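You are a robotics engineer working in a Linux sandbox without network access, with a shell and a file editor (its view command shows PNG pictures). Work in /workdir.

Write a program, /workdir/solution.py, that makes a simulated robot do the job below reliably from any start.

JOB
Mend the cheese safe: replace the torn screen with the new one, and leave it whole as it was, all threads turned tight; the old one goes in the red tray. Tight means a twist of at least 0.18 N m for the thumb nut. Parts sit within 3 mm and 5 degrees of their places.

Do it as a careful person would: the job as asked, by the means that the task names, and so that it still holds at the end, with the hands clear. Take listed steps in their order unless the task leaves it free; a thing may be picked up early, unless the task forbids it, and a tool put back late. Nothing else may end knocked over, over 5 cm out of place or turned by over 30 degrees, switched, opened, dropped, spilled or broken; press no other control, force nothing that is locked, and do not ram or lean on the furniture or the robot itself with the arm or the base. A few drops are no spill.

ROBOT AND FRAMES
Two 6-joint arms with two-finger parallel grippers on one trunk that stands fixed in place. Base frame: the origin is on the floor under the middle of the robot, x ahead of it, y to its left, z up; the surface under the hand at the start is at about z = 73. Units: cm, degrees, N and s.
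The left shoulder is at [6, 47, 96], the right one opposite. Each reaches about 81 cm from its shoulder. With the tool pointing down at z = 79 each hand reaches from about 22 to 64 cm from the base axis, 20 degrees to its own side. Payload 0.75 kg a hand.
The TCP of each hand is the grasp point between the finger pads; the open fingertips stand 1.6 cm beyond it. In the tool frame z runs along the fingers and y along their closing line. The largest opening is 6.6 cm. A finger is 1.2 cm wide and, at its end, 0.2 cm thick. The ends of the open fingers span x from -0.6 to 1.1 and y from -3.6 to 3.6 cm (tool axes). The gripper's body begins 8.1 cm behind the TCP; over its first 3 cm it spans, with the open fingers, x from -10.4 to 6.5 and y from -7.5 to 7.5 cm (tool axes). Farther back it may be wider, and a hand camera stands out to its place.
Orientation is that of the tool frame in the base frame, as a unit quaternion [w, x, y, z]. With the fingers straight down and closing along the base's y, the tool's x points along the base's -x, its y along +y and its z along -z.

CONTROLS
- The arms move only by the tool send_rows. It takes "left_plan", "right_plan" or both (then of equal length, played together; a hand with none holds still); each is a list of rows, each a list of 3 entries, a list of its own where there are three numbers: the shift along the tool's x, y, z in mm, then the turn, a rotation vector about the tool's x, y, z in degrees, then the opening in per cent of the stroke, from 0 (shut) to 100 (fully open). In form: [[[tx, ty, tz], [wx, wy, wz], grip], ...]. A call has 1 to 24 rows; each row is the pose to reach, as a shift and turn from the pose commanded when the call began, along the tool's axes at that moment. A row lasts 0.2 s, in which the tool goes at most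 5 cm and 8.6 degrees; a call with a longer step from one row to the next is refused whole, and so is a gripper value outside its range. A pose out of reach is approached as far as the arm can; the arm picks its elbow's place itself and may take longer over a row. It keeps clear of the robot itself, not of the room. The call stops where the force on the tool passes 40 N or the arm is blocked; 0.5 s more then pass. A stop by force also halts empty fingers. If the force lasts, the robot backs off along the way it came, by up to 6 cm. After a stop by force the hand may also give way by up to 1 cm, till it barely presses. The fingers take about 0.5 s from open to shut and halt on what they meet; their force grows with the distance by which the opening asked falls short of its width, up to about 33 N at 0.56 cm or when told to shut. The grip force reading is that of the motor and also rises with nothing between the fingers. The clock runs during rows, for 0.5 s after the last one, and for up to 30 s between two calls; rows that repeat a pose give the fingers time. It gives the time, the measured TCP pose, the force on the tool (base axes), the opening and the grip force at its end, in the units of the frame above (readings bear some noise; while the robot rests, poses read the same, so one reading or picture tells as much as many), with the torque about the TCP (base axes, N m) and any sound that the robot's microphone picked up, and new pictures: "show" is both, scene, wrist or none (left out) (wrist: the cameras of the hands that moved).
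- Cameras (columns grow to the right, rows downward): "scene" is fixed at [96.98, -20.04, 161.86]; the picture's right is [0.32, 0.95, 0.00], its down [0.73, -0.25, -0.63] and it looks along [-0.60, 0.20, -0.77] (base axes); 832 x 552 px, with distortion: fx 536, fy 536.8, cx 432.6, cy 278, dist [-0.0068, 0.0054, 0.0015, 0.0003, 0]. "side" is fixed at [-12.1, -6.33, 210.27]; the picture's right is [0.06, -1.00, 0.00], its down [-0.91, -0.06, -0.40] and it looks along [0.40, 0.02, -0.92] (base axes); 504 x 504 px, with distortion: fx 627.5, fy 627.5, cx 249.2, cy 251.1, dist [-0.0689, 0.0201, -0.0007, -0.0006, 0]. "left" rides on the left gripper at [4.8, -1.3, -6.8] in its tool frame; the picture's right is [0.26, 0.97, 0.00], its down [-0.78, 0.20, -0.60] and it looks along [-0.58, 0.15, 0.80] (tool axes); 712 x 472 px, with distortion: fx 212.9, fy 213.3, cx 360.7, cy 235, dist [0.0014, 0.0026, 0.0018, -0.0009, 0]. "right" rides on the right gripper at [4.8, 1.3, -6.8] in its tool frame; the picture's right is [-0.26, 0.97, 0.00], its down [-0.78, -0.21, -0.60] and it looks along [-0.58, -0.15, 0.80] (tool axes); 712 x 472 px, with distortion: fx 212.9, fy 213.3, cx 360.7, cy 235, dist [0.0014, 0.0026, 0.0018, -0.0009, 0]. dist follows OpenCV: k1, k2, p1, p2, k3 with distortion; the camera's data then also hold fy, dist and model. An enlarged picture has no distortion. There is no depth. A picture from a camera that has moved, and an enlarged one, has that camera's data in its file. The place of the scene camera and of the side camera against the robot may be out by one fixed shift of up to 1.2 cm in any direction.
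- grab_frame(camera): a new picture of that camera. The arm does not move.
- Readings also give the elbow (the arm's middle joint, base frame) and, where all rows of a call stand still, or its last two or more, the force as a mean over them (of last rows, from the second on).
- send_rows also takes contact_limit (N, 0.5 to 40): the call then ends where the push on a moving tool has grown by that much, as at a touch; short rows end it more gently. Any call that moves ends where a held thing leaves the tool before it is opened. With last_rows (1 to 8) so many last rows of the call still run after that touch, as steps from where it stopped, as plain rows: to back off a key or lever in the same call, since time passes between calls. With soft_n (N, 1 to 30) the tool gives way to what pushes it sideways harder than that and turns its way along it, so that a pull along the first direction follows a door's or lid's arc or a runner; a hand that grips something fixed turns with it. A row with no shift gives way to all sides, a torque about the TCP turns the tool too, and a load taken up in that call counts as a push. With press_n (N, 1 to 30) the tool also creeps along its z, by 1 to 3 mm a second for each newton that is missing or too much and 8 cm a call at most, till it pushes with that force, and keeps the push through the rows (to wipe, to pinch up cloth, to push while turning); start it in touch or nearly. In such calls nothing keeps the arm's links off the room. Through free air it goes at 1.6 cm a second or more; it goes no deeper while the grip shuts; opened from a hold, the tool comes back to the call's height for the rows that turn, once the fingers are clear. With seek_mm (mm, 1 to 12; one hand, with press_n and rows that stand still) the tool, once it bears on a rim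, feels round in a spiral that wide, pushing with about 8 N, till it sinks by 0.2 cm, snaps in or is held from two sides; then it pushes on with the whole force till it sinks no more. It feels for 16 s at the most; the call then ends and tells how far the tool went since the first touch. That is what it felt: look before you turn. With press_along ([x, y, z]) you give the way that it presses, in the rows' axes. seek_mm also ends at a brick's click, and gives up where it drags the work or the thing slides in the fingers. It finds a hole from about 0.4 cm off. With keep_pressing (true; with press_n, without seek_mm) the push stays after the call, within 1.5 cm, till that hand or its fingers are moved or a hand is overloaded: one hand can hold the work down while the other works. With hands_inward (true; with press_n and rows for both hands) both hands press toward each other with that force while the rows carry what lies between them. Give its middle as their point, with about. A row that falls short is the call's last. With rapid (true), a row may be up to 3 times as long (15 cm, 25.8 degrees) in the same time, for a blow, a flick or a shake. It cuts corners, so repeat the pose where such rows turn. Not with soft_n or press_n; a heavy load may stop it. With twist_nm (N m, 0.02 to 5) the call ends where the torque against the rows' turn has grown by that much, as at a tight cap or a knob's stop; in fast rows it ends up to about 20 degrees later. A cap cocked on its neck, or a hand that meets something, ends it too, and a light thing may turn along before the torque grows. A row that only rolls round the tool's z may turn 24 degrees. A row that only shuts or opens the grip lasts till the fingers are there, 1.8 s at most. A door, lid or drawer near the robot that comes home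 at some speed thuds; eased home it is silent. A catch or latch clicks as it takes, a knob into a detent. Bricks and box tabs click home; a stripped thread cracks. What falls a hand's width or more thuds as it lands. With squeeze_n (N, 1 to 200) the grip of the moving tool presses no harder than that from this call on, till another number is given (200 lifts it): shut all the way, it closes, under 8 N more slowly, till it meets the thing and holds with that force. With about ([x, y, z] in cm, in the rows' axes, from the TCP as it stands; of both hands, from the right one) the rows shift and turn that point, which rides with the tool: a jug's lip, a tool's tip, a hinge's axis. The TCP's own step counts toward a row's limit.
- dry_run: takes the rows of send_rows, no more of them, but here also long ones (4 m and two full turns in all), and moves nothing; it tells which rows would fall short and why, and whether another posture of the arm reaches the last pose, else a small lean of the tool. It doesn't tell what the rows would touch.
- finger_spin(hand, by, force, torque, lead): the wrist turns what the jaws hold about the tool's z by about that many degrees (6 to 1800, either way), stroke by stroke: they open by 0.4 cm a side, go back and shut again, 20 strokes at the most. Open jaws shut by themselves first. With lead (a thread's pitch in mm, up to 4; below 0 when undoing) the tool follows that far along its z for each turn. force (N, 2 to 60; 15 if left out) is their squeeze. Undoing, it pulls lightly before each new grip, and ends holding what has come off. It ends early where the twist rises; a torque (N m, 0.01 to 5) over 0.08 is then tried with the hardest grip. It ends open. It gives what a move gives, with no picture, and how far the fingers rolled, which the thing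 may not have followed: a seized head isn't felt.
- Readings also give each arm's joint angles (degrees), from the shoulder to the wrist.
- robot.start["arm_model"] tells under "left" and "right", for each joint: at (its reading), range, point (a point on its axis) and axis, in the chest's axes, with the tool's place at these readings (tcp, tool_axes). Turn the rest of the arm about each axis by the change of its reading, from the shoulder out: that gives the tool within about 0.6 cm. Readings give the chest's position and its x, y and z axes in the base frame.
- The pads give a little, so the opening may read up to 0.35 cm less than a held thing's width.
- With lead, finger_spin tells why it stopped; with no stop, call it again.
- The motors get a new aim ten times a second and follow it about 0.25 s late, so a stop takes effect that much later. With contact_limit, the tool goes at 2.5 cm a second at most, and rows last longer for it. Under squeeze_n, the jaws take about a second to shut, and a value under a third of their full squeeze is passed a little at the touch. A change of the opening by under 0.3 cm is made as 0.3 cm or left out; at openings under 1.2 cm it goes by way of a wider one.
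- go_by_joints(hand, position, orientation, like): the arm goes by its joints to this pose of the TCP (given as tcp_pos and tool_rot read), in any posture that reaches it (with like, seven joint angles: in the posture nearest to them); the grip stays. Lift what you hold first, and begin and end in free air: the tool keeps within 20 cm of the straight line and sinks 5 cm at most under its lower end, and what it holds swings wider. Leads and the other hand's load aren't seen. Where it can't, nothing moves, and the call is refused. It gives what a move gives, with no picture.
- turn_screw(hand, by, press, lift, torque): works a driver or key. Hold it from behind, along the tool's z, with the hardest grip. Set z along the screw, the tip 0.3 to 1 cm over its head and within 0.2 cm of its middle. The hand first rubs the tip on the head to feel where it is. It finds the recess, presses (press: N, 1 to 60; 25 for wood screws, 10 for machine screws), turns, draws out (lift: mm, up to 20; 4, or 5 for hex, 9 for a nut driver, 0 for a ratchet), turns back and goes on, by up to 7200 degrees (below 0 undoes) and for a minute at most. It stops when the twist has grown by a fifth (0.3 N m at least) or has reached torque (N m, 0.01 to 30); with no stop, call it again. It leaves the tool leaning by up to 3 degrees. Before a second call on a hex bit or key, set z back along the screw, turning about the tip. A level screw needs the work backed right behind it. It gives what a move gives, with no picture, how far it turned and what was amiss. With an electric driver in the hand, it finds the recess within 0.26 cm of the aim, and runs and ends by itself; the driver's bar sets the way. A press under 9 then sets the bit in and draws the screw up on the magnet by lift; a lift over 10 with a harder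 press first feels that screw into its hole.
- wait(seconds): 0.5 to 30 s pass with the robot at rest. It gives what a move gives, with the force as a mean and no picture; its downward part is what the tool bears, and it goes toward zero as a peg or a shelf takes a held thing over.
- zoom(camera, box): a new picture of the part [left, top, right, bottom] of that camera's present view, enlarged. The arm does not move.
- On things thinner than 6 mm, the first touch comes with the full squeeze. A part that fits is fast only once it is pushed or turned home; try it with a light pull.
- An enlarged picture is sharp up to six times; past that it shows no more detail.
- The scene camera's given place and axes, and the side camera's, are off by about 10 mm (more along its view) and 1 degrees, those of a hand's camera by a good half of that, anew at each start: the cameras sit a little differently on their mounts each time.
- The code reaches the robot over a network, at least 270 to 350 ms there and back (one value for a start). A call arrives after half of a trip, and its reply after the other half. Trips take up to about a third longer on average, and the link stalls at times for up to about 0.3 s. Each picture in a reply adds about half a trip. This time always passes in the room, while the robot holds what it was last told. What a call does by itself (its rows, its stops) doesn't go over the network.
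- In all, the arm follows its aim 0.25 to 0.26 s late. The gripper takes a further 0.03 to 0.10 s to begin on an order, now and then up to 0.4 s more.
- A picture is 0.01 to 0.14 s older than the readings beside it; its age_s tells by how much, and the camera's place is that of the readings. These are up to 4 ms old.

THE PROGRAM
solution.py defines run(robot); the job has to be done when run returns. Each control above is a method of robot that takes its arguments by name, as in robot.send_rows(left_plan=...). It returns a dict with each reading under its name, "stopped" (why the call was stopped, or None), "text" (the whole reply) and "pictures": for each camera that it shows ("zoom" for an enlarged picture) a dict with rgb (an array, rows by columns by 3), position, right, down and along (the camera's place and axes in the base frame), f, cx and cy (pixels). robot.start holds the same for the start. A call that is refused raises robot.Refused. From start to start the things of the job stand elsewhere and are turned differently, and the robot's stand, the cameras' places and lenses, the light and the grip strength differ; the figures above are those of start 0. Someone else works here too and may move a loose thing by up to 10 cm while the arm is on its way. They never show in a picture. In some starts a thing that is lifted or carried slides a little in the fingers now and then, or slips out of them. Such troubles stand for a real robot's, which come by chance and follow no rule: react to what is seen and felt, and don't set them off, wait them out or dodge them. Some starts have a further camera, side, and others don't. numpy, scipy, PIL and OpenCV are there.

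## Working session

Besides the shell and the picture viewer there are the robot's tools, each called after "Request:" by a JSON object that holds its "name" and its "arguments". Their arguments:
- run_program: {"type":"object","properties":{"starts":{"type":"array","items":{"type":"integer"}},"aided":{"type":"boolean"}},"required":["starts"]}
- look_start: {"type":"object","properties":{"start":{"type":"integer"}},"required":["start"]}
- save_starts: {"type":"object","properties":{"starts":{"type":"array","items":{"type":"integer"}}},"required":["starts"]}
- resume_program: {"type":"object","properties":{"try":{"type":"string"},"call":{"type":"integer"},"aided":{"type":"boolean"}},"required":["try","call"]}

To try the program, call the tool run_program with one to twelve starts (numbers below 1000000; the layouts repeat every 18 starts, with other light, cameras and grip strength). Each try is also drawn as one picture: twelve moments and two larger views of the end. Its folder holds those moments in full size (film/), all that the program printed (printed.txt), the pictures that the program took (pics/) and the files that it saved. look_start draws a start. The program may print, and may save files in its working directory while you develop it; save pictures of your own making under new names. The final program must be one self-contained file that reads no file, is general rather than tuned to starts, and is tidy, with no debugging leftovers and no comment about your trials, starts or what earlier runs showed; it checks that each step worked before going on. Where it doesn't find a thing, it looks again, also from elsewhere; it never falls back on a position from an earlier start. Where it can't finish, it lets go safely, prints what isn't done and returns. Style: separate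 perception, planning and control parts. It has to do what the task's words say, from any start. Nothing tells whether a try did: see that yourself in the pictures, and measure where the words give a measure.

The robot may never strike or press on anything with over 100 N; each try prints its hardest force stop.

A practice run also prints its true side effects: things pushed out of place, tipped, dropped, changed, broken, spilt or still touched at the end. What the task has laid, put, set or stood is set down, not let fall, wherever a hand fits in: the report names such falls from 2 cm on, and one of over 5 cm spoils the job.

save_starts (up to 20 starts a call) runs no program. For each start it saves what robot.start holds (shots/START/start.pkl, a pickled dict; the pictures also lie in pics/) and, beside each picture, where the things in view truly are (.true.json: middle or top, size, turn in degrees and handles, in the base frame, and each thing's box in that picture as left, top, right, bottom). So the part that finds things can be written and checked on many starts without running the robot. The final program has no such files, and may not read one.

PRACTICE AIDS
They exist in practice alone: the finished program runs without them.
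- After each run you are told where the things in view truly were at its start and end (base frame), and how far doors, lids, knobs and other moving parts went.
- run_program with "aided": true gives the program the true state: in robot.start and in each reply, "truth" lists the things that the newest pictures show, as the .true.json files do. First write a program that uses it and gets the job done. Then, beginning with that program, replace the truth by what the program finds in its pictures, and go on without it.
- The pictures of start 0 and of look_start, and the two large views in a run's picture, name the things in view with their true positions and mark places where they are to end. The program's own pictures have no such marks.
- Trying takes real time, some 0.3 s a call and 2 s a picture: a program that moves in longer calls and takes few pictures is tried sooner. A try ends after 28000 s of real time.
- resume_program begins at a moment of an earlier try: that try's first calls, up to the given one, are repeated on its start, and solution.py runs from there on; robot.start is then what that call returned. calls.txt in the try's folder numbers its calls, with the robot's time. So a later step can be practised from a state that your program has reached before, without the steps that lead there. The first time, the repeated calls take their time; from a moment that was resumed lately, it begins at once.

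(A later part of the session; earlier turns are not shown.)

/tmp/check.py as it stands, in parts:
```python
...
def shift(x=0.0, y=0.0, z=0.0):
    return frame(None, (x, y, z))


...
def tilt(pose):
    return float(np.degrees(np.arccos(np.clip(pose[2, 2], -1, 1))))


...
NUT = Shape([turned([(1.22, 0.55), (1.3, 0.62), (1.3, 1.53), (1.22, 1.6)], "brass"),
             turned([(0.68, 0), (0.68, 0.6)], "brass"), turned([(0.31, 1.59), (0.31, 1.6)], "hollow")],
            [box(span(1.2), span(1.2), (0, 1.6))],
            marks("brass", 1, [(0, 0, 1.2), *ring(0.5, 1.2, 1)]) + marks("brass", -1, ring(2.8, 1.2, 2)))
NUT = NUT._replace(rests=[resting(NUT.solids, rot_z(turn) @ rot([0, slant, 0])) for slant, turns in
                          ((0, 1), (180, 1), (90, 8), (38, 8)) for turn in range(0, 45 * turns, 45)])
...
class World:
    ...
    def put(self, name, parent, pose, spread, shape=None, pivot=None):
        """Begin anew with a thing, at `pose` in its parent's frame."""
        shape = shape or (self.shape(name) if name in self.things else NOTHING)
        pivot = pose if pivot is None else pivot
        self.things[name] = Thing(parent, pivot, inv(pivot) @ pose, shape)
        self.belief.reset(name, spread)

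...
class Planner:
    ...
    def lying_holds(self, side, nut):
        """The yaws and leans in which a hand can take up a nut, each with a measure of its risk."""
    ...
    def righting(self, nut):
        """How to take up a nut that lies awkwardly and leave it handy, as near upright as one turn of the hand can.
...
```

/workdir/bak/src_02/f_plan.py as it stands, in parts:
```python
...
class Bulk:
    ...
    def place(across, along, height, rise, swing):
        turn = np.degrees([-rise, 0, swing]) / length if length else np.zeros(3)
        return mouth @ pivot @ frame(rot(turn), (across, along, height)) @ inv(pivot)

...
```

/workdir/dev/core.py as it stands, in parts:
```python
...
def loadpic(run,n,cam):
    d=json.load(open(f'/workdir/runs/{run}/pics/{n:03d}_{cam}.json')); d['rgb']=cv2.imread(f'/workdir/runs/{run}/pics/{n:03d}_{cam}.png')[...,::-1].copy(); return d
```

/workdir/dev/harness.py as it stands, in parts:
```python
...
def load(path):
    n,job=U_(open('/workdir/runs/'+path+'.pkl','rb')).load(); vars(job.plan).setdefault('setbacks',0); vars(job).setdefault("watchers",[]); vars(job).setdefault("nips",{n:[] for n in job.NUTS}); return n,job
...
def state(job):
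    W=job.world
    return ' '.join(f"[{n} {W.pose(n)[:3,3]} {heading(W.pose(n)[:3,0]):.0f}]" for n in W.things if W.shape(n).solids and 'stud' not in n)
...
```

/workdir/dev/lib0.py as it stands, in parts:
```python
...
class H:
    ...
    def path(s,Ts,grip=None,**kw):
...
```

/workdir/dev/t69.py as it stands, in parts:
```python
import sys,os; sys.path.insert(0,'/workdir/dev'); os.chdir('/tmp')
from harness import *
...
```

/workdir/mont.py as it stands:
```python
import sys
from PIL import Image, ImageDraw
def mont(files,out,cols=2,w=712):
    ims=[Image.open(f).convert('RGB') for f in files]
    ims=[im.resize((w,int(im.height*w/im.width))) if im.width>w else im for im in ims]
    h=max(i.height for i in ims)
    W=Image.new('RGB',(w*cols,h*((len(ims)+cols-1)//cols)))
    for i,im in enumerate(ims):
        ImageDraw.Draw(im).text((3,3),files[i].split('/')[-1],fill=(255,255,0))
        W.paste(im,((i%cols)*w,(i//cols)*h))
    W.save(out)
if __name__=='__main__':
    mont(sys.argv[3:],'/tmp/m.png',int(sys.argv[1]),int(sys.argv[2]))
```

Request:
{"name": "run_program", "arguments": {"starts": [428,429,430,431,432,433,434,435,436,437,438,439]}}

```text
start 428: the program ran to its end; ended at 1850 s after 772 calls; force stops 0; side effects: none; picture: runs/056_start428/film.png
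truly, at the start (base frame, cm): cheese safe middle [39.7, 8.4, 81.8], turned -36.0 degrees; new screen middle [28.4, 30.8, 80.4], turned -37.0 degrees; fly screen middle [45.7, 4.0, 81.6], turned 54.0 degrees; fly screen middle [44.0, 14.3, 81.6], turned -36.0 degrees; fly screen middle [33.7, 12.7, 81.6], turned 54.0 degrees; safe roof middle [39.7, 8.4, 90.2], turned -36.0 degrees; thumb nut middle [28.8, 6.7, 90.0], turned -36.0 degrees; thumb nut middle [50.5, 10.0, 90.0], turned -36.0 degrees; torn screen middle [35.3, 2.4, 81.6], turned -36.0 degrees; scrap tray top [64.8, -14.4, 73.4], turned -43.0 degrees; screen holder middle [28.4, 30.8, 74.5], turned -37.0 degrees
truly, at the end (base frame, cm): cheese safe middle [40.4, 9.7, 81.8], turned -38.0 degrees; new screen middle [35.9, 3.9, 81.6], turned -38.0 degrees; fly screen middle [46.3, 5.2, 81.6], turned 52.0 degrees; fly screen middle [44.9, 15.6, 81.6], turned -38.0 degrees; fly screen middle [34.5, 14.2, 81.6], turned 52.0 degrees; safe roof middle [40.5, 9.7, 90.2], turned -38.0 degrees; thumb nut middle [29.5, 8.3, 90.0], turned 53.0 degrees; thumb nut middle [51.3, 11.1, 90.0], turned 96.0 degrees; torn screen middle [65.0, -14.1, 73.7], turned 47.0 degrees; scrap tray top [65.0, -14.2, 73.4], turned -42.0 degrees; screen holder middle [28.4, 30.8, 74.5], turned -37.0 degrees
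The cheese safe is mended.

start 429: the program ran to its end; ended at 1514 s after 693 calls; force stops 0; side effects: none; picture: runs/056_start429/film.png
truly, at the start (base frame, cm): cheese safe middle [43.1, 0.8, 81.8], turned -117.0 degrees; new screen middle [52.3, 30.4, 80.4], turned -76.0 degrees; fly screen middle [39.8, -5.8, 81.6], turned -27.0 degrees; fly screen middle [49.7, -2.6, 81.6], turned -117.0 degrees; fly screen middle [46.5, 7.4, 81.6], turned -27.0 degrees; safe roof middle [43.1, 0.8, 90.2], turned -117.0 degrees; thumb nut middle [39.8, 11.3, 90.0], turned -117.0 degrees; thumb nut middle [46.5, -9.6, 90.0], turned -117.0 degrees; torn screen middle [36.6, 4.2, 81.6], turned -117.0 degrees; scrap tray top [56.3, -24.7, 73.4], turned -80.0 degrees; screen holder middle [52.3, 30.4, 74.5], turned -76.0 degrees; red tray middle [56.3, -24.7, 74.2], turned -80.0 degrees
truly, at the end (base frame, cm): cheese safe middle [43.0, 1.1, 81.8], turned -125.0 degrees; new screen middle [36.8, 5.3, 81.6], turned -125.0 degrees; fly screen middle [38.7, -5.0, 81.6], turned -35.0 degrees; fly screen middle [49.0, -3.1, 81.6], turned -125.0 degrees; fly screen middle [47.2, 7.2, 81.6], turned -35.0 degrees; safe roof middle [43.1, 1.1, 90.2], turned -125.0 degrees; thumb nut middle [41.0, 11.9, 90.0], turned 45.0 degrees; thumb nut middle [44.9, -9.7, 90.0], turned 58.0 degrees; torn screen middle [58.3, -24.2, 73.7], turned 10.0 degrees; scrap tray top [56.5, -24.6, 73.4], turned -80.0 degrees; screen holder middle [52.2, 30.4, 74.5], turned -76.0 degrees
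The cheese safe is mended.

start 430: the program ran to its end; ended at 2337 s after 1015 calls; force stops 0; side effects: none; picture: runs/056_start430/film.png
truly, at the start (base frame, cm): cheese safe middle [42.5, 11.2, 81.8], turned -56.0 degrees; new screen middle [52.7, 38.9, 80.4], turned -65.0 degrees; fly screen middle [46.7, 5.1, 81.6], turned 34.0 degrees; fly screen middle [48.6, 15.3, 81.6], turned -56.0 degrees; fly screen middle [38.3, 17.3, 81.6], turned 34.0 degrees; safe roof middle [42.5, 11.2, 90.2], turned -56.0 degrees; thumb nut middle [31.7, 13.2, 90.0], turned -56.0 degrees; thumb nut middle [53.3, 9.2, 90.0], turned -56.0 degrees; torn screen middle [36.4, 7.0, 81.6], turned -56.0 degrees; scrap tray top [43.6, -19.1, 73.4], turned -126.0 degrees; red tray middle [43.6, -19.1, 74.2], turned -126.0 degrees; screen holder middle [52.7, 38.9, 74.5], turned -65.0 degrees
truly, at the end (base frame, cm): cheese safe middle [43.6, 14.0, 81.8], turned -49.0 degrees; new screen middle [38.0, 9.2, 81.6], turned -49.0 degrees; fly screen middle [48.4, 8.4, 81.6], turned 40.0 degrees; fly screen middle [49.3, 18.8, 81.6], turned -49.0 degrees; fly screen middle [38.8, 19.6, 81.6], turned 41.0 degrees; safe roof middle [43.5, 14.0, 90.2], turned -49.0 degrees; thumb nut middle [32.7, 14.8, 90.0], turned 151.0 degrees; thumb nut middle [54.5, 13.2, 90.0], turned 74.0 degrees; torn screen middle [43.6, -18.9, 73.7], turned -36.0 degrees; scrap tray top [43.7, -19.1, 73.4], turned -125.0 degrees; red tray middle [43.7, -19.1, 74.2], turned -125.0 degrees; screen holder middle [52.7, 38.9, 74.5], turned -65.0 degrees
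The cheese safe is mended.

start 431: the program ran to its end; ended at 1761 s after 794 calls; force stops 0; side effects: none; picture: runs/056_start431/film.png
truly, at the start (base frame, cm): cheese safe middle [41.4, 2.9, 81.8], turned -81.0 degrees; new screen middle [58.4, 6.0, 80.4], turned -93.0 degrees; fly screen middle [42.6, -4.4, 81.6], turned 9.0 degrees; fly screen middle [48.8, 4.1, 81.6], turned -81.0 degrees; fly screen middle [40.3, 10.2, 81.6], turned 9.0 degrees; safe roof middle [41.4, 2.9, 90.2], turned -81.0 degrees; thumb nut middle [32.6, 9.4, 90.0], turned -81.0 degrees; thumb nut middle [50.3, -3.5, 90.0], turned -81.0 degrees; torn screen middle [34.1, 1.8, 81.6], turned -81.0 degrees; scrap tray top [48.0, -38.8, 73.4], turned 128.0 degrees; screen holder middle [58.4, 6.0, 74.5], turned -93.0 degrees
truly, at the end (base frame, cm): cheese safe middle [42.4, 2.6, 81.8], turned -84.0 degrees; new screen middle [35.0, 1.7, 81.6], turned -84.0 degrees; fly screen middle [43.2, -4.8, 81.6], turned 6.0 degrees; fly screen middle [49.8, 3.4, 81.6], turned -84.0 degrees; fly screen middle [41.6, 10.0, 81.6], turned 6.0 degrees; safe roof middle [42.4, 2.6, 90.2], turned -84.0 degrees; thumb nut middle [33.8, 9.4, 90.0], turned 90.0 degrees; thumb nut middle [51.0, -4.3, 90.0], turned -4.0 degrees; torn screen middle [49.8, -37.8, 73.7], turned 38.0 degrees; scrap tray top [48.2, -38.7, 73.4], turned 128.0 degrees; red tray middle [48.2, -38.7, 74.2], turned 128.0 degrees
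The cheese safe is mended.

start 432: the program ran to its end; ended at 1962 s after 906 calls; force stops 0; side effects: none; picture: runs/056_start432/film.png
truly, at the start (base frame, cm): cheese safe middle [45.0, 12.9, 81.8], turned -84.0 degrees; new screen middle [61.1, 23.0, 80.4], turned -96.0 degrees; fly screen middle [45.7, 5.5, 81.6], turned 6.0 degrees; fly screen middle [52.3, 13.6, 81.6], turned -84.0 degrees; safe roof middle [45.0, 12.9, 90.2], turned -84.0 degrees; thumb nut middle [36.4, 19.7, 90.0], turned -84.0 degrees; thumb nut middle [53.5, 6.0, 90.0], turned -84.0 degrees; torn screen middle [37.6, 12.1, 81.6], turned -84.0 degrees; scrap tray top [55.4, -27.1, 73.4], turned 88.0 degrees; red tray middle [55.4, -27.1, 74.2], turned 88.0 degrees
truly, at the end (base frame, cm): cheese safe middle [45.4, 13.7, 81.8], turned -82.0 degrees; new screen middle [38.0, 12.7, 81.6], turned -82.0 degrees; fly screen middle [46.4, 6.4, 81.6], turned 8.0 degrees; fly screen middle [52.7, 14.7, 81.6], turned -82.0 degrees; fly screen middle [44.3, 21.1, 81.6], turned 8.0 degrees; safe roof middle [45.4, 13.7, 90.2], turned -82.0 degrees; thumb nut middle [36.6, 20.3, 90.0], turned 50.0 degrees; thumb nut middle [54.1, 7.1, 90.0], turned -73.0 degrees; torn screen middle [56.5, -26.9, 73.7], turned -1.0 degrees; scrap tray top [55.7, -27.1, 73.4], turned 89.0 degrees
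The cheese safe is mended.

start 433: the program ran to its end; ended at 2193 s after 956 calls; force stops 0; side effects: none; picture: runs/056_start433/film.png
truly, at the start (base frame, cm): cheese safe middle [47.0, 7.0, 81.8], turned -87.0 degrees; new screen middle [54.6, 33.5, 80.4], turned -86.0 degrees; fly screen middle [47.4, -0.4, 81.6], turned 3.0 degrees; fly screen middle [54.4, 7.4, 81.6], turned -87.0 degrees; fly screen middle [46.7, 14.4, 81.6], turned 3.0 degrees; safe roof middle [47.0, 7.0, 90.2], turned -87.0 degrees; thumb nut middle [38.9, 14.4, 90.0], turned -87.0 degrees; thumb nut middle [55.2, -0.3, 90.0], turned -87.0 degrees; torn screen middle [39.6, 6.7, 81.6], turned -87.0 degrees; scrap tray top [57.3, -19.4, 73.4], turned -68.0 degrees
truly, at the end (base frame, cm): cheese safe middle [47.8, 7.2, 81.8], turned -94.0 degrees; new screen middle [40.3, 7.8, 81.6], turned -94.0 degrees; fly screen middle [47.2, -0.2, 81.6], turned -4.0 degrees; fly screen middle [55.2, 6.7, 81.6], turned -94.0 degrees; fly screen middle [48.3, 14.6, 81.6], turned -4.0 degrees; safe roof middle [47.8, 7.3, 90.2], turned -94.0 degrees; thumb nut middle [40.6, 15.6, 90.0], turned 54.0 degrees; thumb nut middle [54.9, -1.1, 90.0], turned -13.0 degrees; torn screen middle [59.4, -18.4, 73.7], turned 22.0 degrees; scrap tray top [57.8, -19.2, 73.4], turned -68.0 degrees
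The cheese safe is mended.

start 434: the program ran to its end; ended at 2061 s after 893 calls; force stops 0; side effects: none; picture: runs/056_start434/film.png
truly, at the start (base frame, cm): cheese safe middle [43.8, -1.4, 81.8], turned -92.0 degrees; new screen middle [56.6, 30.7, 80.4], turned -98.0 degrees; fly screen middle [43.6, -8.8, 81.6], turned -2.0 degrees; fly screen middle [51.2, -1.6, 81.6], turned -92.0 degrees; fly screen middle [44.0, 6.0, 81.6], turned -2.0 degrees; safe roof middle [43.8, -1.4, 90.2], turned -92.0 degrees; thumb nut middle [36.3, 6.6, 90.0], turned -92.0 degrees; thumb nut middle [51.3, -9.4, 90.0], turned -92.0 degrees; torn screen middle [36.4, -1.2, 81.6], turned -92.0 degrees; scrap tray top [45.5, -25.1, 73.4], turned -88.0 degrees; red tray middle [45.5, -25.1, 74.2], turned -88.0 degrees
truly, at the end (base frame, cm): cheese safe middle [43.3, -2.1, 81.8], turned -89.0 degrees; new screen middle [35.9, -2.2, 81.6], turned -89.0 degrees; fly screen middle [43.4, -9.6, 81.6], turned 1.0 degrees; fly screen middle [50.7, -2.0, 81.6], turned -89.0 degrees; fly screen middle [43.1, 5.3, 81.6], turned 1.0 degrees; safe roof middle [43.3, -2.2, 90.2], turned -89.0 degrees; thumb nut middle [35.4, 5.5, 90.0], turned 85.0 degrees; thumb nut middle [51.2, -9.7, 90.0], turned 61.0 degrees; torn screen middle [47.7, -25.0, 73.7], turned 1.0 degrees; scrap tray top [45.9, -25.0, 73.4], turned -88.0 degrees; red tray middle [45.9, -25.0, 74.2], turned -88.0 degrees
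The cheese safe is mended.

start 435: the program ran to its end; ended at 2256 s after 952 calls; force stops 0; side effects: none; picture: runs/056_start435/film.png
truly, at the start (base frame, cm): cheese safe middle [45.1, -0.1, 81.8], turned -109.0 degrees; new screen middle [57.4, 27.0, 80.4], turned -122.0 degrees; fly screen middle [42.6, -7.1, 81.6], turned -19.0 degrees; fly screen middle [52.1, -2.5, 81.6], turned -109.0 degrees; fly screen middle [47.5, 6.9, 81.6], turned -19.0 degrees; safe roof middle [45.1, -0.1, 90.2], turned -109.0 degrees; thumb nut middle [40.2, 9.7, 90.0], turned -109.0 degrees; thumb nut middle [49.9, -10.0, 90.0], turned -109.0 degrees; torn screen middle [38.1, 2.3, 81.6], turned -109.0 degrees; scrap tray top [58.2, -24.0, 73.4], turned -99.0 degrees; screen holder middle [57.4, 27.0, 74.5], turned -122.0 degrees; red tray middle [58.2, -24.0, 74.2], turned -99.0 degrees
truly, at the end (base frame, cm): cheese safe middle [45.3, -0.2, 81.8], turned -110.0 degrees; new screen middle [38.4, 2.3, 81.6], turned -110.0 degrees; fly screen middle [42.7, -7.2, 81.6], turned -20.0 degrees; fly screen middle [52.2, -2.8, 81.6], turned -110.0 degrees; fly screen middle [47.8, 6.7, 81.6], turned -20.0 degrees; safe roof middle [45.4, -0.2, 90.2], turned -110.0 degrees; thumb nut middle [40.7, 9.7, 90.0], turned 159.0 degrees; thumb nut middle [49.8, -10.2, 90.0], turned 114.0 degrees; torn screen middle [60.4, -24.0, 73.7], turned -9.0 degrees; scrap tray top [58.6, -24.0, 73.4], turned -99.0 degrees
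The cheese safe is mended.

start 436: the program ran to its end; ended at 1653 s after 696 calls; force stops 0; side effects: none; picture: runs/056_start436/film.png
truly, at the start (base frame, cm): cheese safe middle [40.3, 8.0, 81.8], turned -96.0 degrees; new screen middle [56.4, 15.2, 80.4], turned -88.0 degrees; fly screen middle [39.5, 0.6, 81.6], turned -6.0 degrees; fly screen middle [47.7, 7.2, 81.6], turned -96.0 degrees; fly screen middle [41.1, 15.3, 81.6], turned -6.0 degrees; safe roof middle [40.3, 8.0, 90.2], turned -96.0 degrees; thumb nut middle [33.5, 16.6, 90.0], turned -96.0 degrees; thumb nut middle [47.1, -0.6, 90.0], turned -96.0 degrees; torn screen middle [33.0, 8.8, 81.6], turned -96.0 degrees; scrap tray top [53.0, -28.4, 73.4], turned -106.0 degrees; red tray middle [53.0, -28.4, 74.2], turned -106.0 degrees; screen holder middle [56.4, 15.2, 74.5], turned -88.0 degrees
truly, at the end (base frame, cm): cheese safe middle [40.3, 8.1, 81.8], turned -101.0 degrees; new screen middle [33.1, 9.4, 81.6], turned -101.0 degrees; fly screen middle [39.0, 0.8, 81.6], turned -11.0 degrees; fly screen middle [47.6, 6.7, 81.6], turned -101.0 degrees; fly screen middle [41.7, 15.3, 81.6], turned -11.0 degrees; safe roof middle [40.3, 8.0, 90.2], turned -100.0 degrees; thumb nut middle [34.1, 17.1, 90.0], turned 118.0 degrees; thumb nut middle [46.5, -1.0, 90.0], turned 60.0 degrees; torn screen middle [52.3, -28.2, 73.7], turned -16.0 degrees; scrap tray top [53.2, -28.4, 73.4], turned -107.0 degrees
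The cheese safe is mended.

start 437: the program ran to its end; ended at 2085 s after 945 calls; force stops 0; side effects: none; picture: runs/056_start437/film.png
truly, at the start (base frame, cm): cheese safe middle [45.6, 6.7, 81.8], turned -106.0 degrees; new screen middle [63.8, 23.2, 80.4], turned -87.0 degrees; fly screen middle [43.5, -0.4, 81.6], turned -16.0 degrees; fly screen middle [52.7, 4.7, 81.6], turned -106.0 degrees; safe roof middle [45.6, 6.7, 90.2], turned -106.0 degrees; thumb nut middle [40.2, 16.3, 90.0], turned -106.0 degrees; thumb nut middle [50.9, -2.9, 90.0], turned -106.0 degrees; torn screen middle [38.5, 8.7, 81.6], turned -106.0 degrees; scrap tray top [49.9, -25.6, 73.4], turned -113.0 degrees; red tray middle [49.9, -25.6, 74.2], turned -113.0 degrees; screen holder middle [63.8, 23.2, 74.5], turned -87.0 degrees
truly, at the end (base frame, cm): 
Could not screw the second nut back on: neither hand can take the second nut.
Not done: screw the second nut back on.

start 438: the program ran to its end; ended at 1765 s after 765 calls; force stops 0; side effects: none; picture: runs/056_start438/film.png
truly, at the start (base frame, cm): cheese safe middle [40.5, 6.7, 81.8], turned -81.0 degrees; new screen middle [58.6, 30.3, 80.4], turned -95.0 degrees; fly screen middle [41.7, -0.6, 81.6], turned 9.0 degrees; fly screen middle [47.8, 7.9, 81.6], turned -81.0 degrees; fly screen middle [39.3, 14.0, 81.6], turned 9.0 degrees; safe roof middle [40.5, 6.7, 90.2], turned -81.0 degrees; thumb nut middle [31.6, 13.1, 90.0], turned -81.0 degrees; thumb nut middle [49.4, 0.3, 90.0], turned -81.0 degrees; torn screen middle [33.2, 5.5, 81.6], turned -81.0 degrees; scrap tray top [57.5, -24.1, 73.4], turned -86.0 degrees; screen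 holder middle [58.6, 30.3, 74.5], turned -95.0 degrees
truly, at the end (base frame, cm): cheese safe middle [40.9, 6.2, 81.8], turned -78.0 degrees; new screen middle [33.7, 4.7, 81.6], turned -78.0 degrees; fly screen middle [42.5, -1.0, 81.6], turned 12.0 degrees; fly screen middle [48.2, 7.8, 81.6], turned -78.0 degrees; fly screen middle [39.3, 13.5, 81.6], turned 12.0 degrees; safe roof middle [40.9, 6.2, 90.2], turned -78.0 degrees; thumb nut middle [31.7, 12.2, 90.0], turned 64.0 degrees; thumb nut middle [50.2, 0.3, 90.0], turned 66.0 degrees; torn screen middle [57.4, -24.1, 73.7], turned 4.0 degrees; scrap tray top [57.9, -24.1, 73.4], turned -85.0 degrees
The cheese safe is mended.

start 439: the program ran to its end; ended at 1989 s after 930 calls; force stops 0; side effects: none; picture: runs/056_start439/film.png
truly, at the start (base frame, cm): cheese safe middle [42.9, 3.6, 81.8], turned -69.0 degrees; new screen middle [50.7, 31.7, 80.4], turned -74.0 degrees; fly screen middle [45.5, -3.3, 81.6], turned 21.0 degrees; fly screen middle [49.9, 6.2, 81.6], turned -69.0 degrees; fly screen middle [40.3, 10.5, 81.6], turned 21.0 degrees; safe roof middle [42.9, 3.6, 90.2], turned -69.0 degrees; thumb nut middle [33.0, 8.1, 90.0], turned -69.0 degrees; thumb nut middle [52.9, -0.9, 90.0], turned -69.0 degrees; torn screen middle [36.0, 1.0, 81.6], turned -69.0 degrees; scrap tray top [46.3, -22.8, 73.4], turned -103.0 degrees; red tray middle [46.3, -22.8, 74.2], turned -103.0 degrees
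truly, at the end (base frame, cm): cheese safe middle [44.0, 3.1, 81.8], turned -71.0 degrees; new screen middle [36.9, 0.6, 81.6], turned -71.0 degrees; fly screen middle [46.4, -3.9, 81.6], turned 19.0 degrees; fly screen middle [50.9, 5.5, 81.6], turned -71.0 degrees; fly screen middle [41.4, 10.0, 81.6], turned 19.0 degrees; safe roof middle [44.0, 3.1, 90.2], turned -71.0 degrees; thumb nut middle [34.1, 7.8, 90.0], turned -141.0 degrees; thumb nut middle [53.8, -1.6, 90.0], turned 27.0 degrees; torn screen middle [47.4, -22.8, 73.7], turned -12.0 degrees; scrap tray top [45.6, -22.6, 73.4], turned -103.0 degrees; screen holder middle [50.7, 31.7, 74.5], turned -74.0 degrees; red tray middle [45.6, -22.6, 74.2], turned -103.0 degrees
The cheese safe is mended.
```

View /workdir/runs/056_start437/film.png

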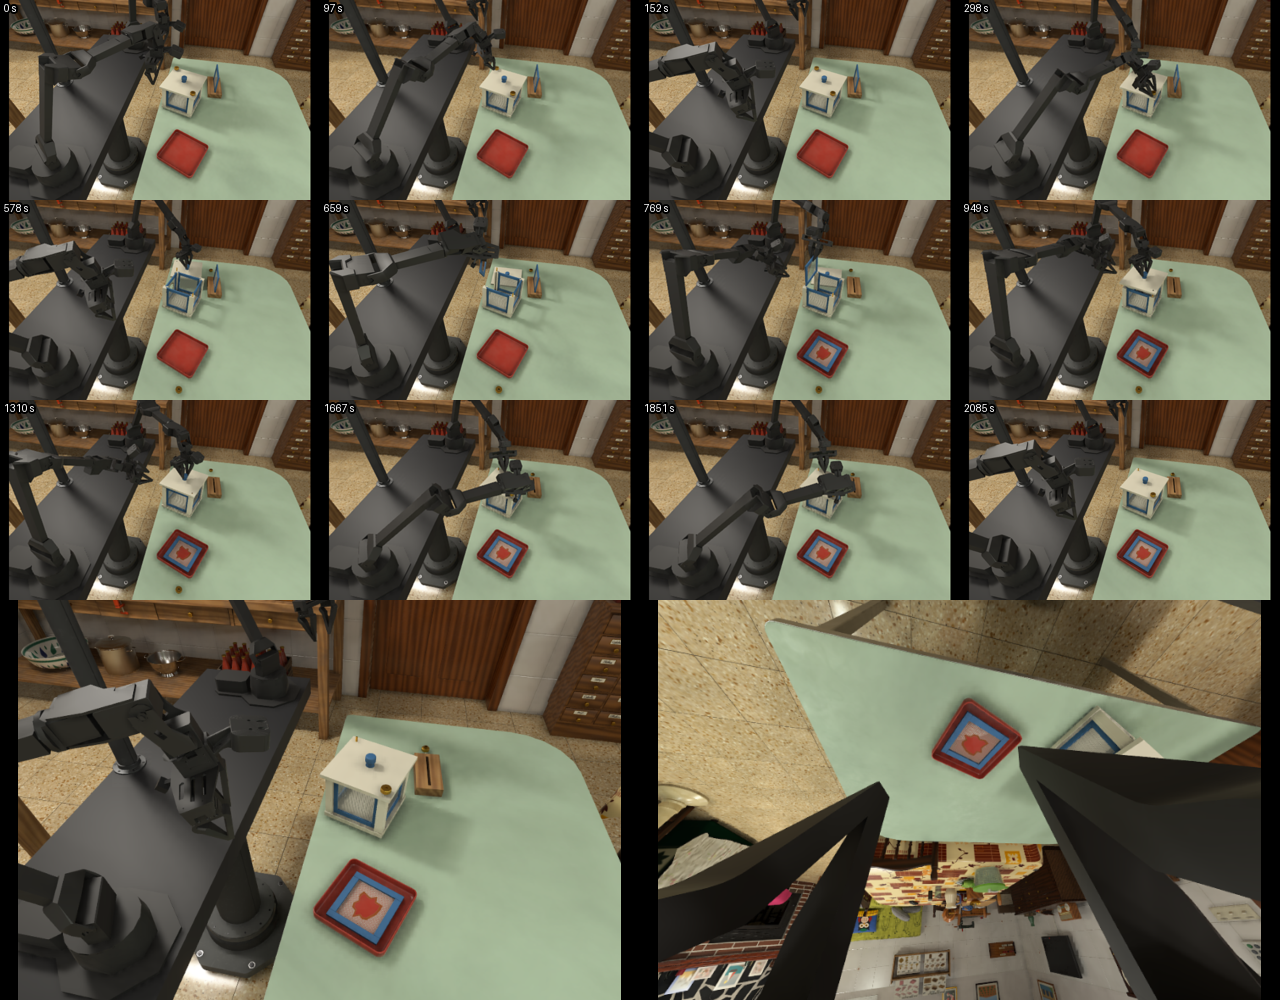

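```bash
cd /workdir; for s in $(seq 428 439); do echo $s $(grep wait runs/056_start$s/calls.txt | tr '\n' ';'); done; python - <<'E'
import glob,json,os
d='runs/056_start437'
calls=[l.split() for l in open(d+'/calls.txt')]
w=[int(c[0]) for c in calls if c[-1]=='wait']
fs=sorted(glob.glob(d+'/pics/*.json'),key=lambda f:int(os.path.basename(f).split('_')[0]))
print([os.path.basename(f) for f in fs if 'scene' in f])
k=[x for x in w if x>450][0]
print([' '.join(c) for c in calls[k-14:k+25]])
for f in fs:
    n=int(os.path.basename(f).split('_')[0])
    if k+10<n<k+120:
        dd=json.load(open(f)); print(os.path.basename(f)[:-5],[round(x) for x in dd['position']],end='; ')
E
```

```text
428
429
430 590 1333.9 s wait;
431
432
433 573 1290.0 s wait;
434 531 1203.3 s wait;
435 219 571.4 s wait;536 1208.2 s wait;583 1350.9 s wait;
436
437 527 1192.2 s wait;606 1345.9 s wait;648 1527.7 s wait;649 1529.5 s wait;650 1531.1 s wait;651 1532.8 s wait;
438
439 465 1037.6 s wait;
['000_scene.json', '004_scene.json', '055_scene.json', '056_scene.json', '066_scene.json', '077_scene.json', '078_scene.json', '293_scene.json', '296_scene.json', '300_scene.json', '305_scene.json', '317_scene.json', '322_scene.json', '349_scene.json', '352_scene.json', '355_scene.json', '671_scene.json', '692_scene.json']
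['514 1160.1 s grab_frame', '515 1166.2 s send_rows', '516 1166.5 s grab_frame', '517 1167.0 s grab_frame', '518 1175.8 s send_rows', '519 1176.1 s grab_frame', '520 1176.6 s grab_frame', '521 1182.7 s send_rows', '522 1183.1 s grab_frame', '523 1183.6 s grab_frame', '524 1189.6 s send_rows', '525 1189.9 s grab_frame', '526 1190.4 s grab_frame', '527 1192.2 s wait', '528 1197.3 s send_rows', '529 1197.7 s grab_frame', '530 1203.1 s send_rows', '531 1207.5 s send_rows', '532 1207.9 s grab_frame', '533 1210.2 s send_rows', '534 1210.6 s grab_frame', '535 1212.5 s send_rows', '536 1214.6 s send_rows', '537 1217.0 s send_rows', '538 1217.4 s grab_frame', '539 1218.8 s send_rows', '540 1220.9 s send_rows', '541 1221.2 s grab_frame', '542 1223.3 s send_rows', '543 1223.7 s grab_frame', '544 1225.7 s send_rows', '545 1226.0 s grab_frame', '546 1227.5 s send_rows', '547 1228.6 s send_rows', '548 1229.7 s send_rows', '549 1231.4 s send_rows', '550 1231.7 s grab_frame', '551 1234.6 s send_rows', '552 1235.0 s grab_frame']
540_left [40, 10, 100]; 541_right [23, 0, 100]; 543_left [40, 10, 99]; 544_right [23, 0, 100]; 546_left [40, 10, 99]; 547_right [23, 0, 100]; 549_left [41, 10, 101]; 550_right [23, 0, 100]; 552_left [40, 10, 101]; 553_right [23, 0, 100]; 555_left [41, 10, 101]; 556_right [23, 0, 100]; 558_left [40, 10, 100]; 559_right [23, 0, 100]; 561_left [40, 10, 100]; 562_right [23, 0, 100]; 564_left [41, 10, 100]; 565_right [23, 0, 100]; 568_left [41, 10, 101]; 569_right [23, 0, 100]; 571_left [42, 9, 101]; 572_right [23, 0, 100]; 574_left [42, 9, 103]; 575_right [23, 0, 100]; 578_left [40, 11, 113]; 581_left [42, 32, 90]; 583_left [42, 32, 86]; 587_left [42, 32, 91]; 590_left [40, 32, 90]; 592_left [40, 33, 85]; 594_left [40, 33, 82]; 599_left [40, 33, 82]; 601_left [40, 33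, 86]; 605_left [41, 10, 103]; 607_left [41, 10, 103]; 608_right [40, -20, 98]; 611_left [41, 10, 103]; 612_right [21, -6, 97]; 614_left [41, 10, 101]; 615_right [21, -6, 97]; 617_left [41, 9, 101]; 618_right [21, -6, 97]; 620_left [41, 9, 101]; 621_right [21, -6, 97]; 623_left [41, 9, 102]; 624_right [21, -6, 97]; 626_left [41, 9, 100]; 627_right [21, -6, 97]; 629_left [41, 9, 100]; 630_right [21, -6, 97]; 632_left [41, 9, 100]; 633_right [21, -6, 97]; 636_left [41, 10, 99]; 637_right [21, -6, 97]; 639_left [41, 10, 98]; 640_right [21, -6, 97]; 643_left [41, 10, 101]; 646_left [57, 38, 89]; 
```

```bash
cd /workdir; P=runs/056_start437/pics; ls $P | grep png | sort -n | awk -F_ '$1>643 && $1<705' | tr '\n' ' '; sed -n 600,655p runs/056_start437/calls.txt | tr '\n' ';'; python mont.py 4 450 $(ls $P | grep -E "left.png" | sort -n | awk -F_ '$1>643 && $1<705' | head -16 | sed "s#^#$P/#")
```

```text
646_left.png 648_left.png 650_left.png 652_left.png 655_left.png 659_left.png 661_left.png 664_left.png 668_left.png 671_scene.png 672_right.png 673_left.png 674_side.png 676_left.png 678_left.png 681_left.png 684_left.png 686_left.png 689_left.png 692_scene.png 693_right.png 694_left.png 695_side.png 698_left.png 700_left.png 600 1337.5 s send_rows;601 1337.8 s grab_frame;602 1340.9 s send_rows;603 1342.0 s send_rows;604 1342.3 s grab_frame;605 1344.5 s send_rows;606 1345.9 s wait;607 1348.1 s send_rows;608 1348.5 s grab_frame;609 1364.0 s send_rows;610 1364.3 s grab_frame;611 1374.9 s send_rows;612 1376.5 s send_rows;613 1376.9 s grab_frame;614 1387.8 s send_rows;615 1391.0 s send_rows;616 1391.4 s grab_frame;617 1401.0 s send_rows;618 1403.1 s send_rows;619 1403.4 s grab_frame;620 1403.9 s grab_frame;621 1404.4 s grab_frame;622 1404.9 s grab_frame;623 1409.4 s send_rows;624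 1409.7 s grab_frame;625 1423.9 s send_rows;626 1424.2 s grab_frame;627 1434.9 s send_rows;628 1436.4 s send_rows;629 1436.8 s grab_frame;630 1449.9 s send_rows;631 1452.1 s send_rows;632 1452.5 s grab_frame;633 1463.1 s send_rows;634 1463.5 s grab_frame;635 1481.7 s send_rows;636 1482.0 s grab_frame;637 1498.6 s send_rows;638 1500.9 s send_rows;639 1501.2 s grab_frame;640 1501.8 s grab_frame;641 1502.3 s grab_frame;642 1502.9 s grab_frame;643 1505.6 s send_rows;644 1509.6 s send_rows;645 1509.9 s grab_frame;646 1520.6 s send_rows;647 1521.0 s grab_frame;648 1527.7 s wait;649 1529.5 s wait;650 1531.1 s wait;651 1532.8 s wait;652 1537.5 s send_rows;653 1538.9 s send_rows;654 1543.2 s send_rows;655 1543.6 s grab_frame;
```

View /tmp/m.png

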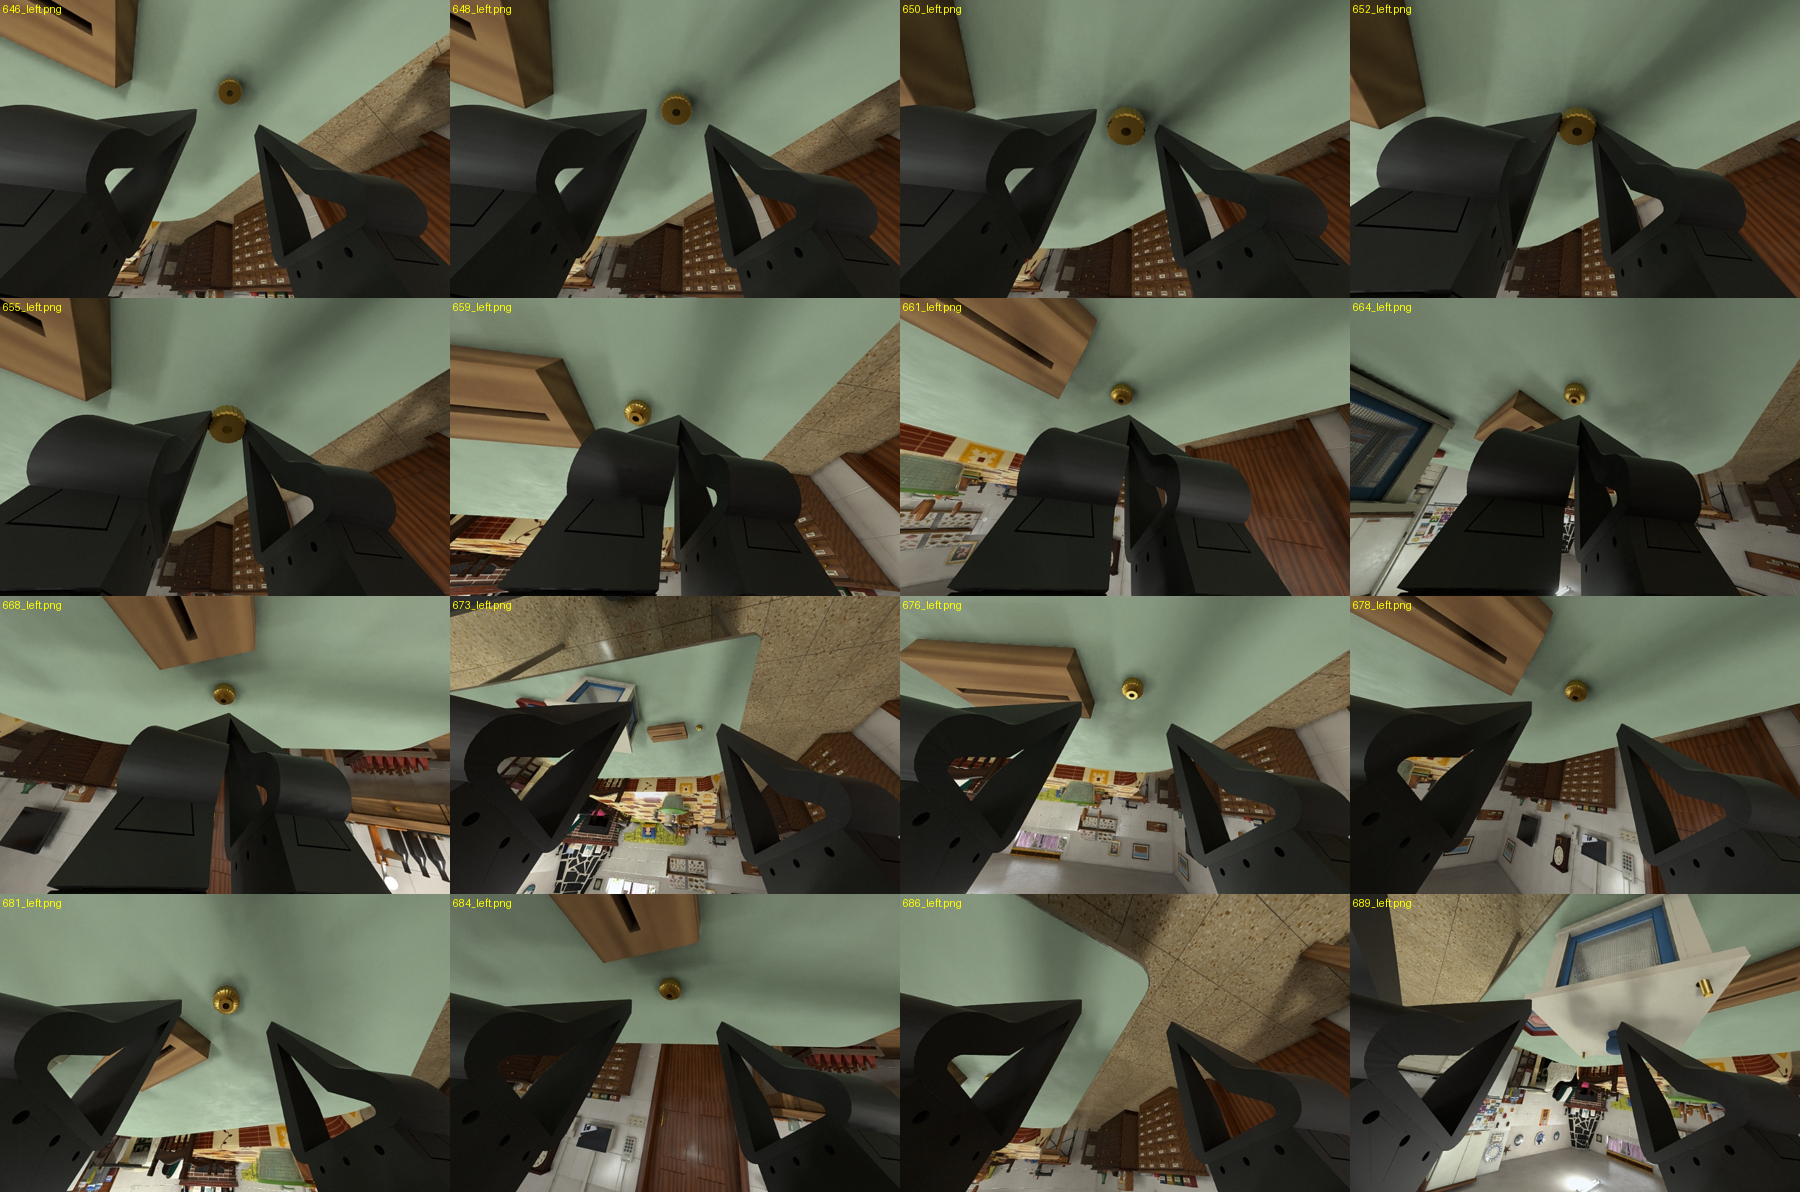

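```bash
cd /workdir; P=runs/056_start437/pics; python mont.py 4 450 $P/{698,700}_left.png $P/692_scene.png $P/695_side.png; cat src/e_search.py; ls runs/*start{221,185,113,203,239,329}/ck_9.pkl; cat > dev/t70.py <<'E'
import sys,os; sys.path.insert(0,'/workdir/dev'); os.chdir('/tmp')
from harness import *
SAVE[0]=False
# rough nut place by triangulation with the read camera poses
obs={659:(637-450,411-298),661:(1122-900,394-298),664:(1574-1350,394-298),668:(224,693-596),676:(1132-900,688-596),678:(1576-1350,691-596),681:(226,999-894),684:(669-450,990-894)}
A=np.zeros((3,3)); b=np.zeros(3)
for n,p in obs.items():
    d=loadpic('056_start437',n,'left'); p=np.array(p)*712/450
    r=np.array(d['along'])+(p[0]-d['cx'])/d['f']*np.array(d['right'])+(p[1]-d['cy'])/d['f']*np.array(d['down']); r/=norm(r)
    M=np.eye(3)-np.outer(r,r); A+=M; b+=M@d['position']; print(n,d['position'])
x=np.linalg.solve(A,b); print(x)
for run in ('038_start221','036_start185','034_start113'):
    try: n,job=load(run+'/ck_9')
    except Exception as e: print(run,repr(e)); continue
    W,P=job.world,job.plan; print(state(job))
    for k in (1,2,4,6,10,14):
        pose=shift(*x[:2])@NUT.rests[k]; W.put('second nut','table',pose,np.zeros(6))
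        try: s,yaw,lean,place=P.righting('second nut'); print(k,round(tilt(pose)),s,yaw,lean,place[:3,3],round(tilt(place)))
        except Trouble as e: print(k,round(tilt(pose)),e,len(list(P.lying_holds('left','second nut'))))
E
time python dev/t70.py
```

```text
# ======================================================================== perception: searching the table

GRID = np.stack(np.meshgrid(np.arange(0.0, 101), np.arange(-85.0, 86), indexing="ij"), -1)
AHEAD = GRID[..., 0] > 18


def cells_at(height):
    return np.dstack([GRID, np.full(GRID.shape[:2], height)])


def seen_from_above(picture, camera, height):
    """A picture's colours over the grid at some height; black where it shows nothing."""
    points = apply(inv(camera), cells_at(height))
    pixels = picture.project(points)
    return picture.colours(pixels) * (picture.inside(pixels, 1) & (points[..., 2] > 2))[..., None]


def tint(rgb):
    return (rgb + 3) / (rgb.sum(-1, keepdims=True) + 9)


class Survey:
    """A picture laid over the table, for finding things by their colours and for finding free room."""

    def __init__(self, world, picture, sought=None):
        self.picture, self.camera = picture, world.pose(picture.camera + " camera")
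        self.height = world.pose("table")[2, 3]
        self.known = [part for name, thing in world.things.items() if thing.shape.solids and world.root(name) != sought
                      for part in moved(thing.shape.bulk, world.pose(name))]
        middle = seen_from_above(picture, self.camera, self.height)[40:80, 45:125].reshape(-1, 3)
        middle = middle[~is_black(middle)]
        self.table = np.median(middle, 0) if len(middle) > 200 else np.zeros(3)

    def is_table(self, rgb):
        shade = rgb.sum(-1) / (self.table.sum() + 1)
        return (norm(tint(rgb) - tint(self.table), axis=-1) < 0.022) & (shade > 0.45) & (shade < 1.6)

    def mask(self, colour, height):
        """Where the grid shows a colour at some height, apart from the things that are known."""
        rgb = seen_from_above(self.picture, self.camera, self.height + height)
        if colour == "pale":
            shown = is_white(rgb) & ~self.is_table(rgb)
        else:
            shown = self.is_table(rgb) if colour == "table" else COLOURS[colour](rgb)
        shown[shown] = ~hidden(self.known, self.camera[:3, 3], cells_at(self.height + height)[shown])
        return np.float32(shown)

    def best_place(self, shape, allowed, level):
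        """The score and the place, at some level over the table, at which a thing's marks fit best."""
        masks = {key: self.mask(key[0], level + key[1]) for key in {(colour, z) for _, _, z, colour, _ in shape.marks}}
        masks = {key: np.pad(cv2.GaussianBlur(mask, (0, 0), 0.6), 16) for key, mask in masks.items()}
        found = []
        for yaw in range(-90, 90, 5):
            score = np.zeros(GRID.shape[:2], np.float32)
            for x, y, z, colour, weight in shape.marks:
                row, column = np.round(rot_z(yaw)[:2, :2] @ (x, y) + 16).astype(int)
                score += weight * masks[colour, z][row:row + len(score), column:column + score.shape[1]]
            cell = np.unravel_index(np.argmax(score * allowed), score.shape)
            found.append((float(score[cell]), frame(rot_z(yaw), (*GRID[cell], level))))
        return max(found, key=lambda place: place[0])


def likely_places(surveys, shape, areas):
    """Where the pictures show a thing in the areas given for some levels, the place with the most support first."""
    found = [survey.best_place(shape, area, level) for survey in surveys for level, area in areas.items()]

    def support(place):
        return place[0] ** 3 + sum(score ** 3 for score, pose in found if norm(pose[:3, 3] - place[1][:3, 3]) < 6)

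    places = []
    for score, pose in sorted(found, key=support, reverse=True):
        if score > 0.25 and all(norm(pose[:3, 3] - other[:3, 3]) > 5 for other in places):
            places.append(pose)
    return places


def near(point, distance):
    return norm(GRID - point[:2], axis=-1) < distance


def bare_table(surveys):
    """For each cell of the grid, how far it is from the nearest one not seen to be bare table."""
    bare = np.uint8(np.max([survey.mask("table", 0) for survey in surveys], 0))
    bare = cv2.morphologyEx(bare, cv2.MORPH_CLOSE, np.ones((2, 2), np.uint8))
    return cv2.distanceTransform(np.pad(bare, 1), cv2.DIST_L2, 5)[1:-1, 1:-1]


def inland(bare):
    """For each cell of the grid, how far it is from the table's edge."""
    top = cv2.fillConvexPoly(np.zeros(bare.shape, np.uint8), cv2.convexHull(cv2.findNonZero(np.uint8(bare > 2.5))), 1)
    return cv2.distanceTransform(np.pad(top, 1), cv2.DIST_L2, 5)[1:-1, 1:-1]


def tear_area(world, picture, slot):
    """How much of a tear's red-brown rim a picture shows in the mesh of one of the safe's slots, in square cm."""
    cells = np.stack(np.meshgrid(0, np.arange(-4.8, 4.9, 0.1), np.arange(2.0, 11, 0.1)), -1)[:, 0]
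    pixels = picture.project(apply(world.within(picture.camera + " camera", "safe") @ SLOTS[slot], cells))
    r, g, b = np.moveaxis(picture.colours(pixels), -1, 0)
    redder = cv2.morphologyEx(np.log((r + 8) / (g + 8)), cv2.MORPH_TOPHAT, np.ones((11, 11), np.uint8))
    return 0.01 * ((redder > 0.12) & (r > 1.05 * g) & (g > 1.04 * b) & (r > 30) & picture.inside(pixels)).sum()


runs/034_start113/ck_9.pkl
runs/036_start185/ck_9.pkl
runs/038_start221/ck_9.pkl
659 [54.66, 40.71, 85.1]
661 [52.9, 30.52, 85.46]
664 [54.29, 45.79, 85.02]
668 [59.05, 25.89, 85.08]
676 [50.76, 37.64, 85.94]
678 [53.57, 30.39, 85.25]
681 [57.59, 41.79, 85.14]
684 [58.67, 26.26, 85.27]
[62.56 37.33 73.3 ]
[safe [45.59  5.99 72.73] -18] [first nut [ 49.98 -42.86  72.73] -15] [second nut [61.83 40.76 72.73] 15] [holder [63.92 22.25 72.73] 3] [tray [ 49.71 -26.41  72.73] -23] [torn screen [ 55.76 -29.44  73.38] 7]
1 180 left 96.0 -30 [49.78 23.81 74.32] 102
2 90 left 0.0 6 [49.8  23.75 73.27] 48
4 90 left 96.0 -30 [50.05 23.24 72.88] 13
6 90 left 180.0 -24 [49.91 23.32 72.94] 18
10 38 left 186.0 0 [50.15 36.93 72.83] 9
14 38 left 360.0 18 [50.   37.   72.73] 0
[safe [45.77  6.22 72.69] -17] [first nut [ 50.02 -42.92  72.69] -15] [second nut [38.31 31.17 72.69] 75] [holder [63.84 22.43 72.69] 3] [tray [ 49.82 -26.28  72.69] -23] [torn screen [ 55.69 -29.47  73.41] 10]
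1 180 left 96.0 -30 [49.78 23.81 74.28] 102
2 90 left 0.0 6 [49.8  23.75 73.24] 48
4 90 left 96.0 -30 [50.05 23.24 72.85] 13
6 90 left 180.0 -24 [49.91 23.32 72.9 ] 18
10 38 left 186.0 0 [50.15 40.93 72.8 ] 9
14 38 left 360.0 18 [50.   37.   72.69] 0
[safe [45.44  6.39 72.66] -19] [first nut [ 50.02 -42.86  72.66] -15] [second nut [62.22 40.85 72.66] 15] [holder [64.02 22.36 72.66] 3] [tray [ 49.62 -26.25  72.66] -23] [torn screen [ 56.21 -27.87  73.28] 10]
1 180 left 96.0 -30 [49.78 23.81 74.25] 102
2 90 left 0.0 6 [49.8  23.75 73.21] 48
4 90 left 96.0 -30 [50.05 23.24 72.82] 13
6 90 left 180.0 -24 [49.91 23.32 72.87] 18
10 38 left 186.0 0 [50.15 36.93 72.77] 9
14 38 left 360.0 18 [50.   37.   72.66] 0ls: cannot access 'runs/*start203/ck_9.pkl': No such file or directory
ls: cannot access 'runs/*start239/ck_9.pkl': No such file or directory
ls: cannot access 'runs/*start329/ck_9.pkl': No such file or directory

real	0m34.689s
user	0m34.611s
sys	0m0.115s
```

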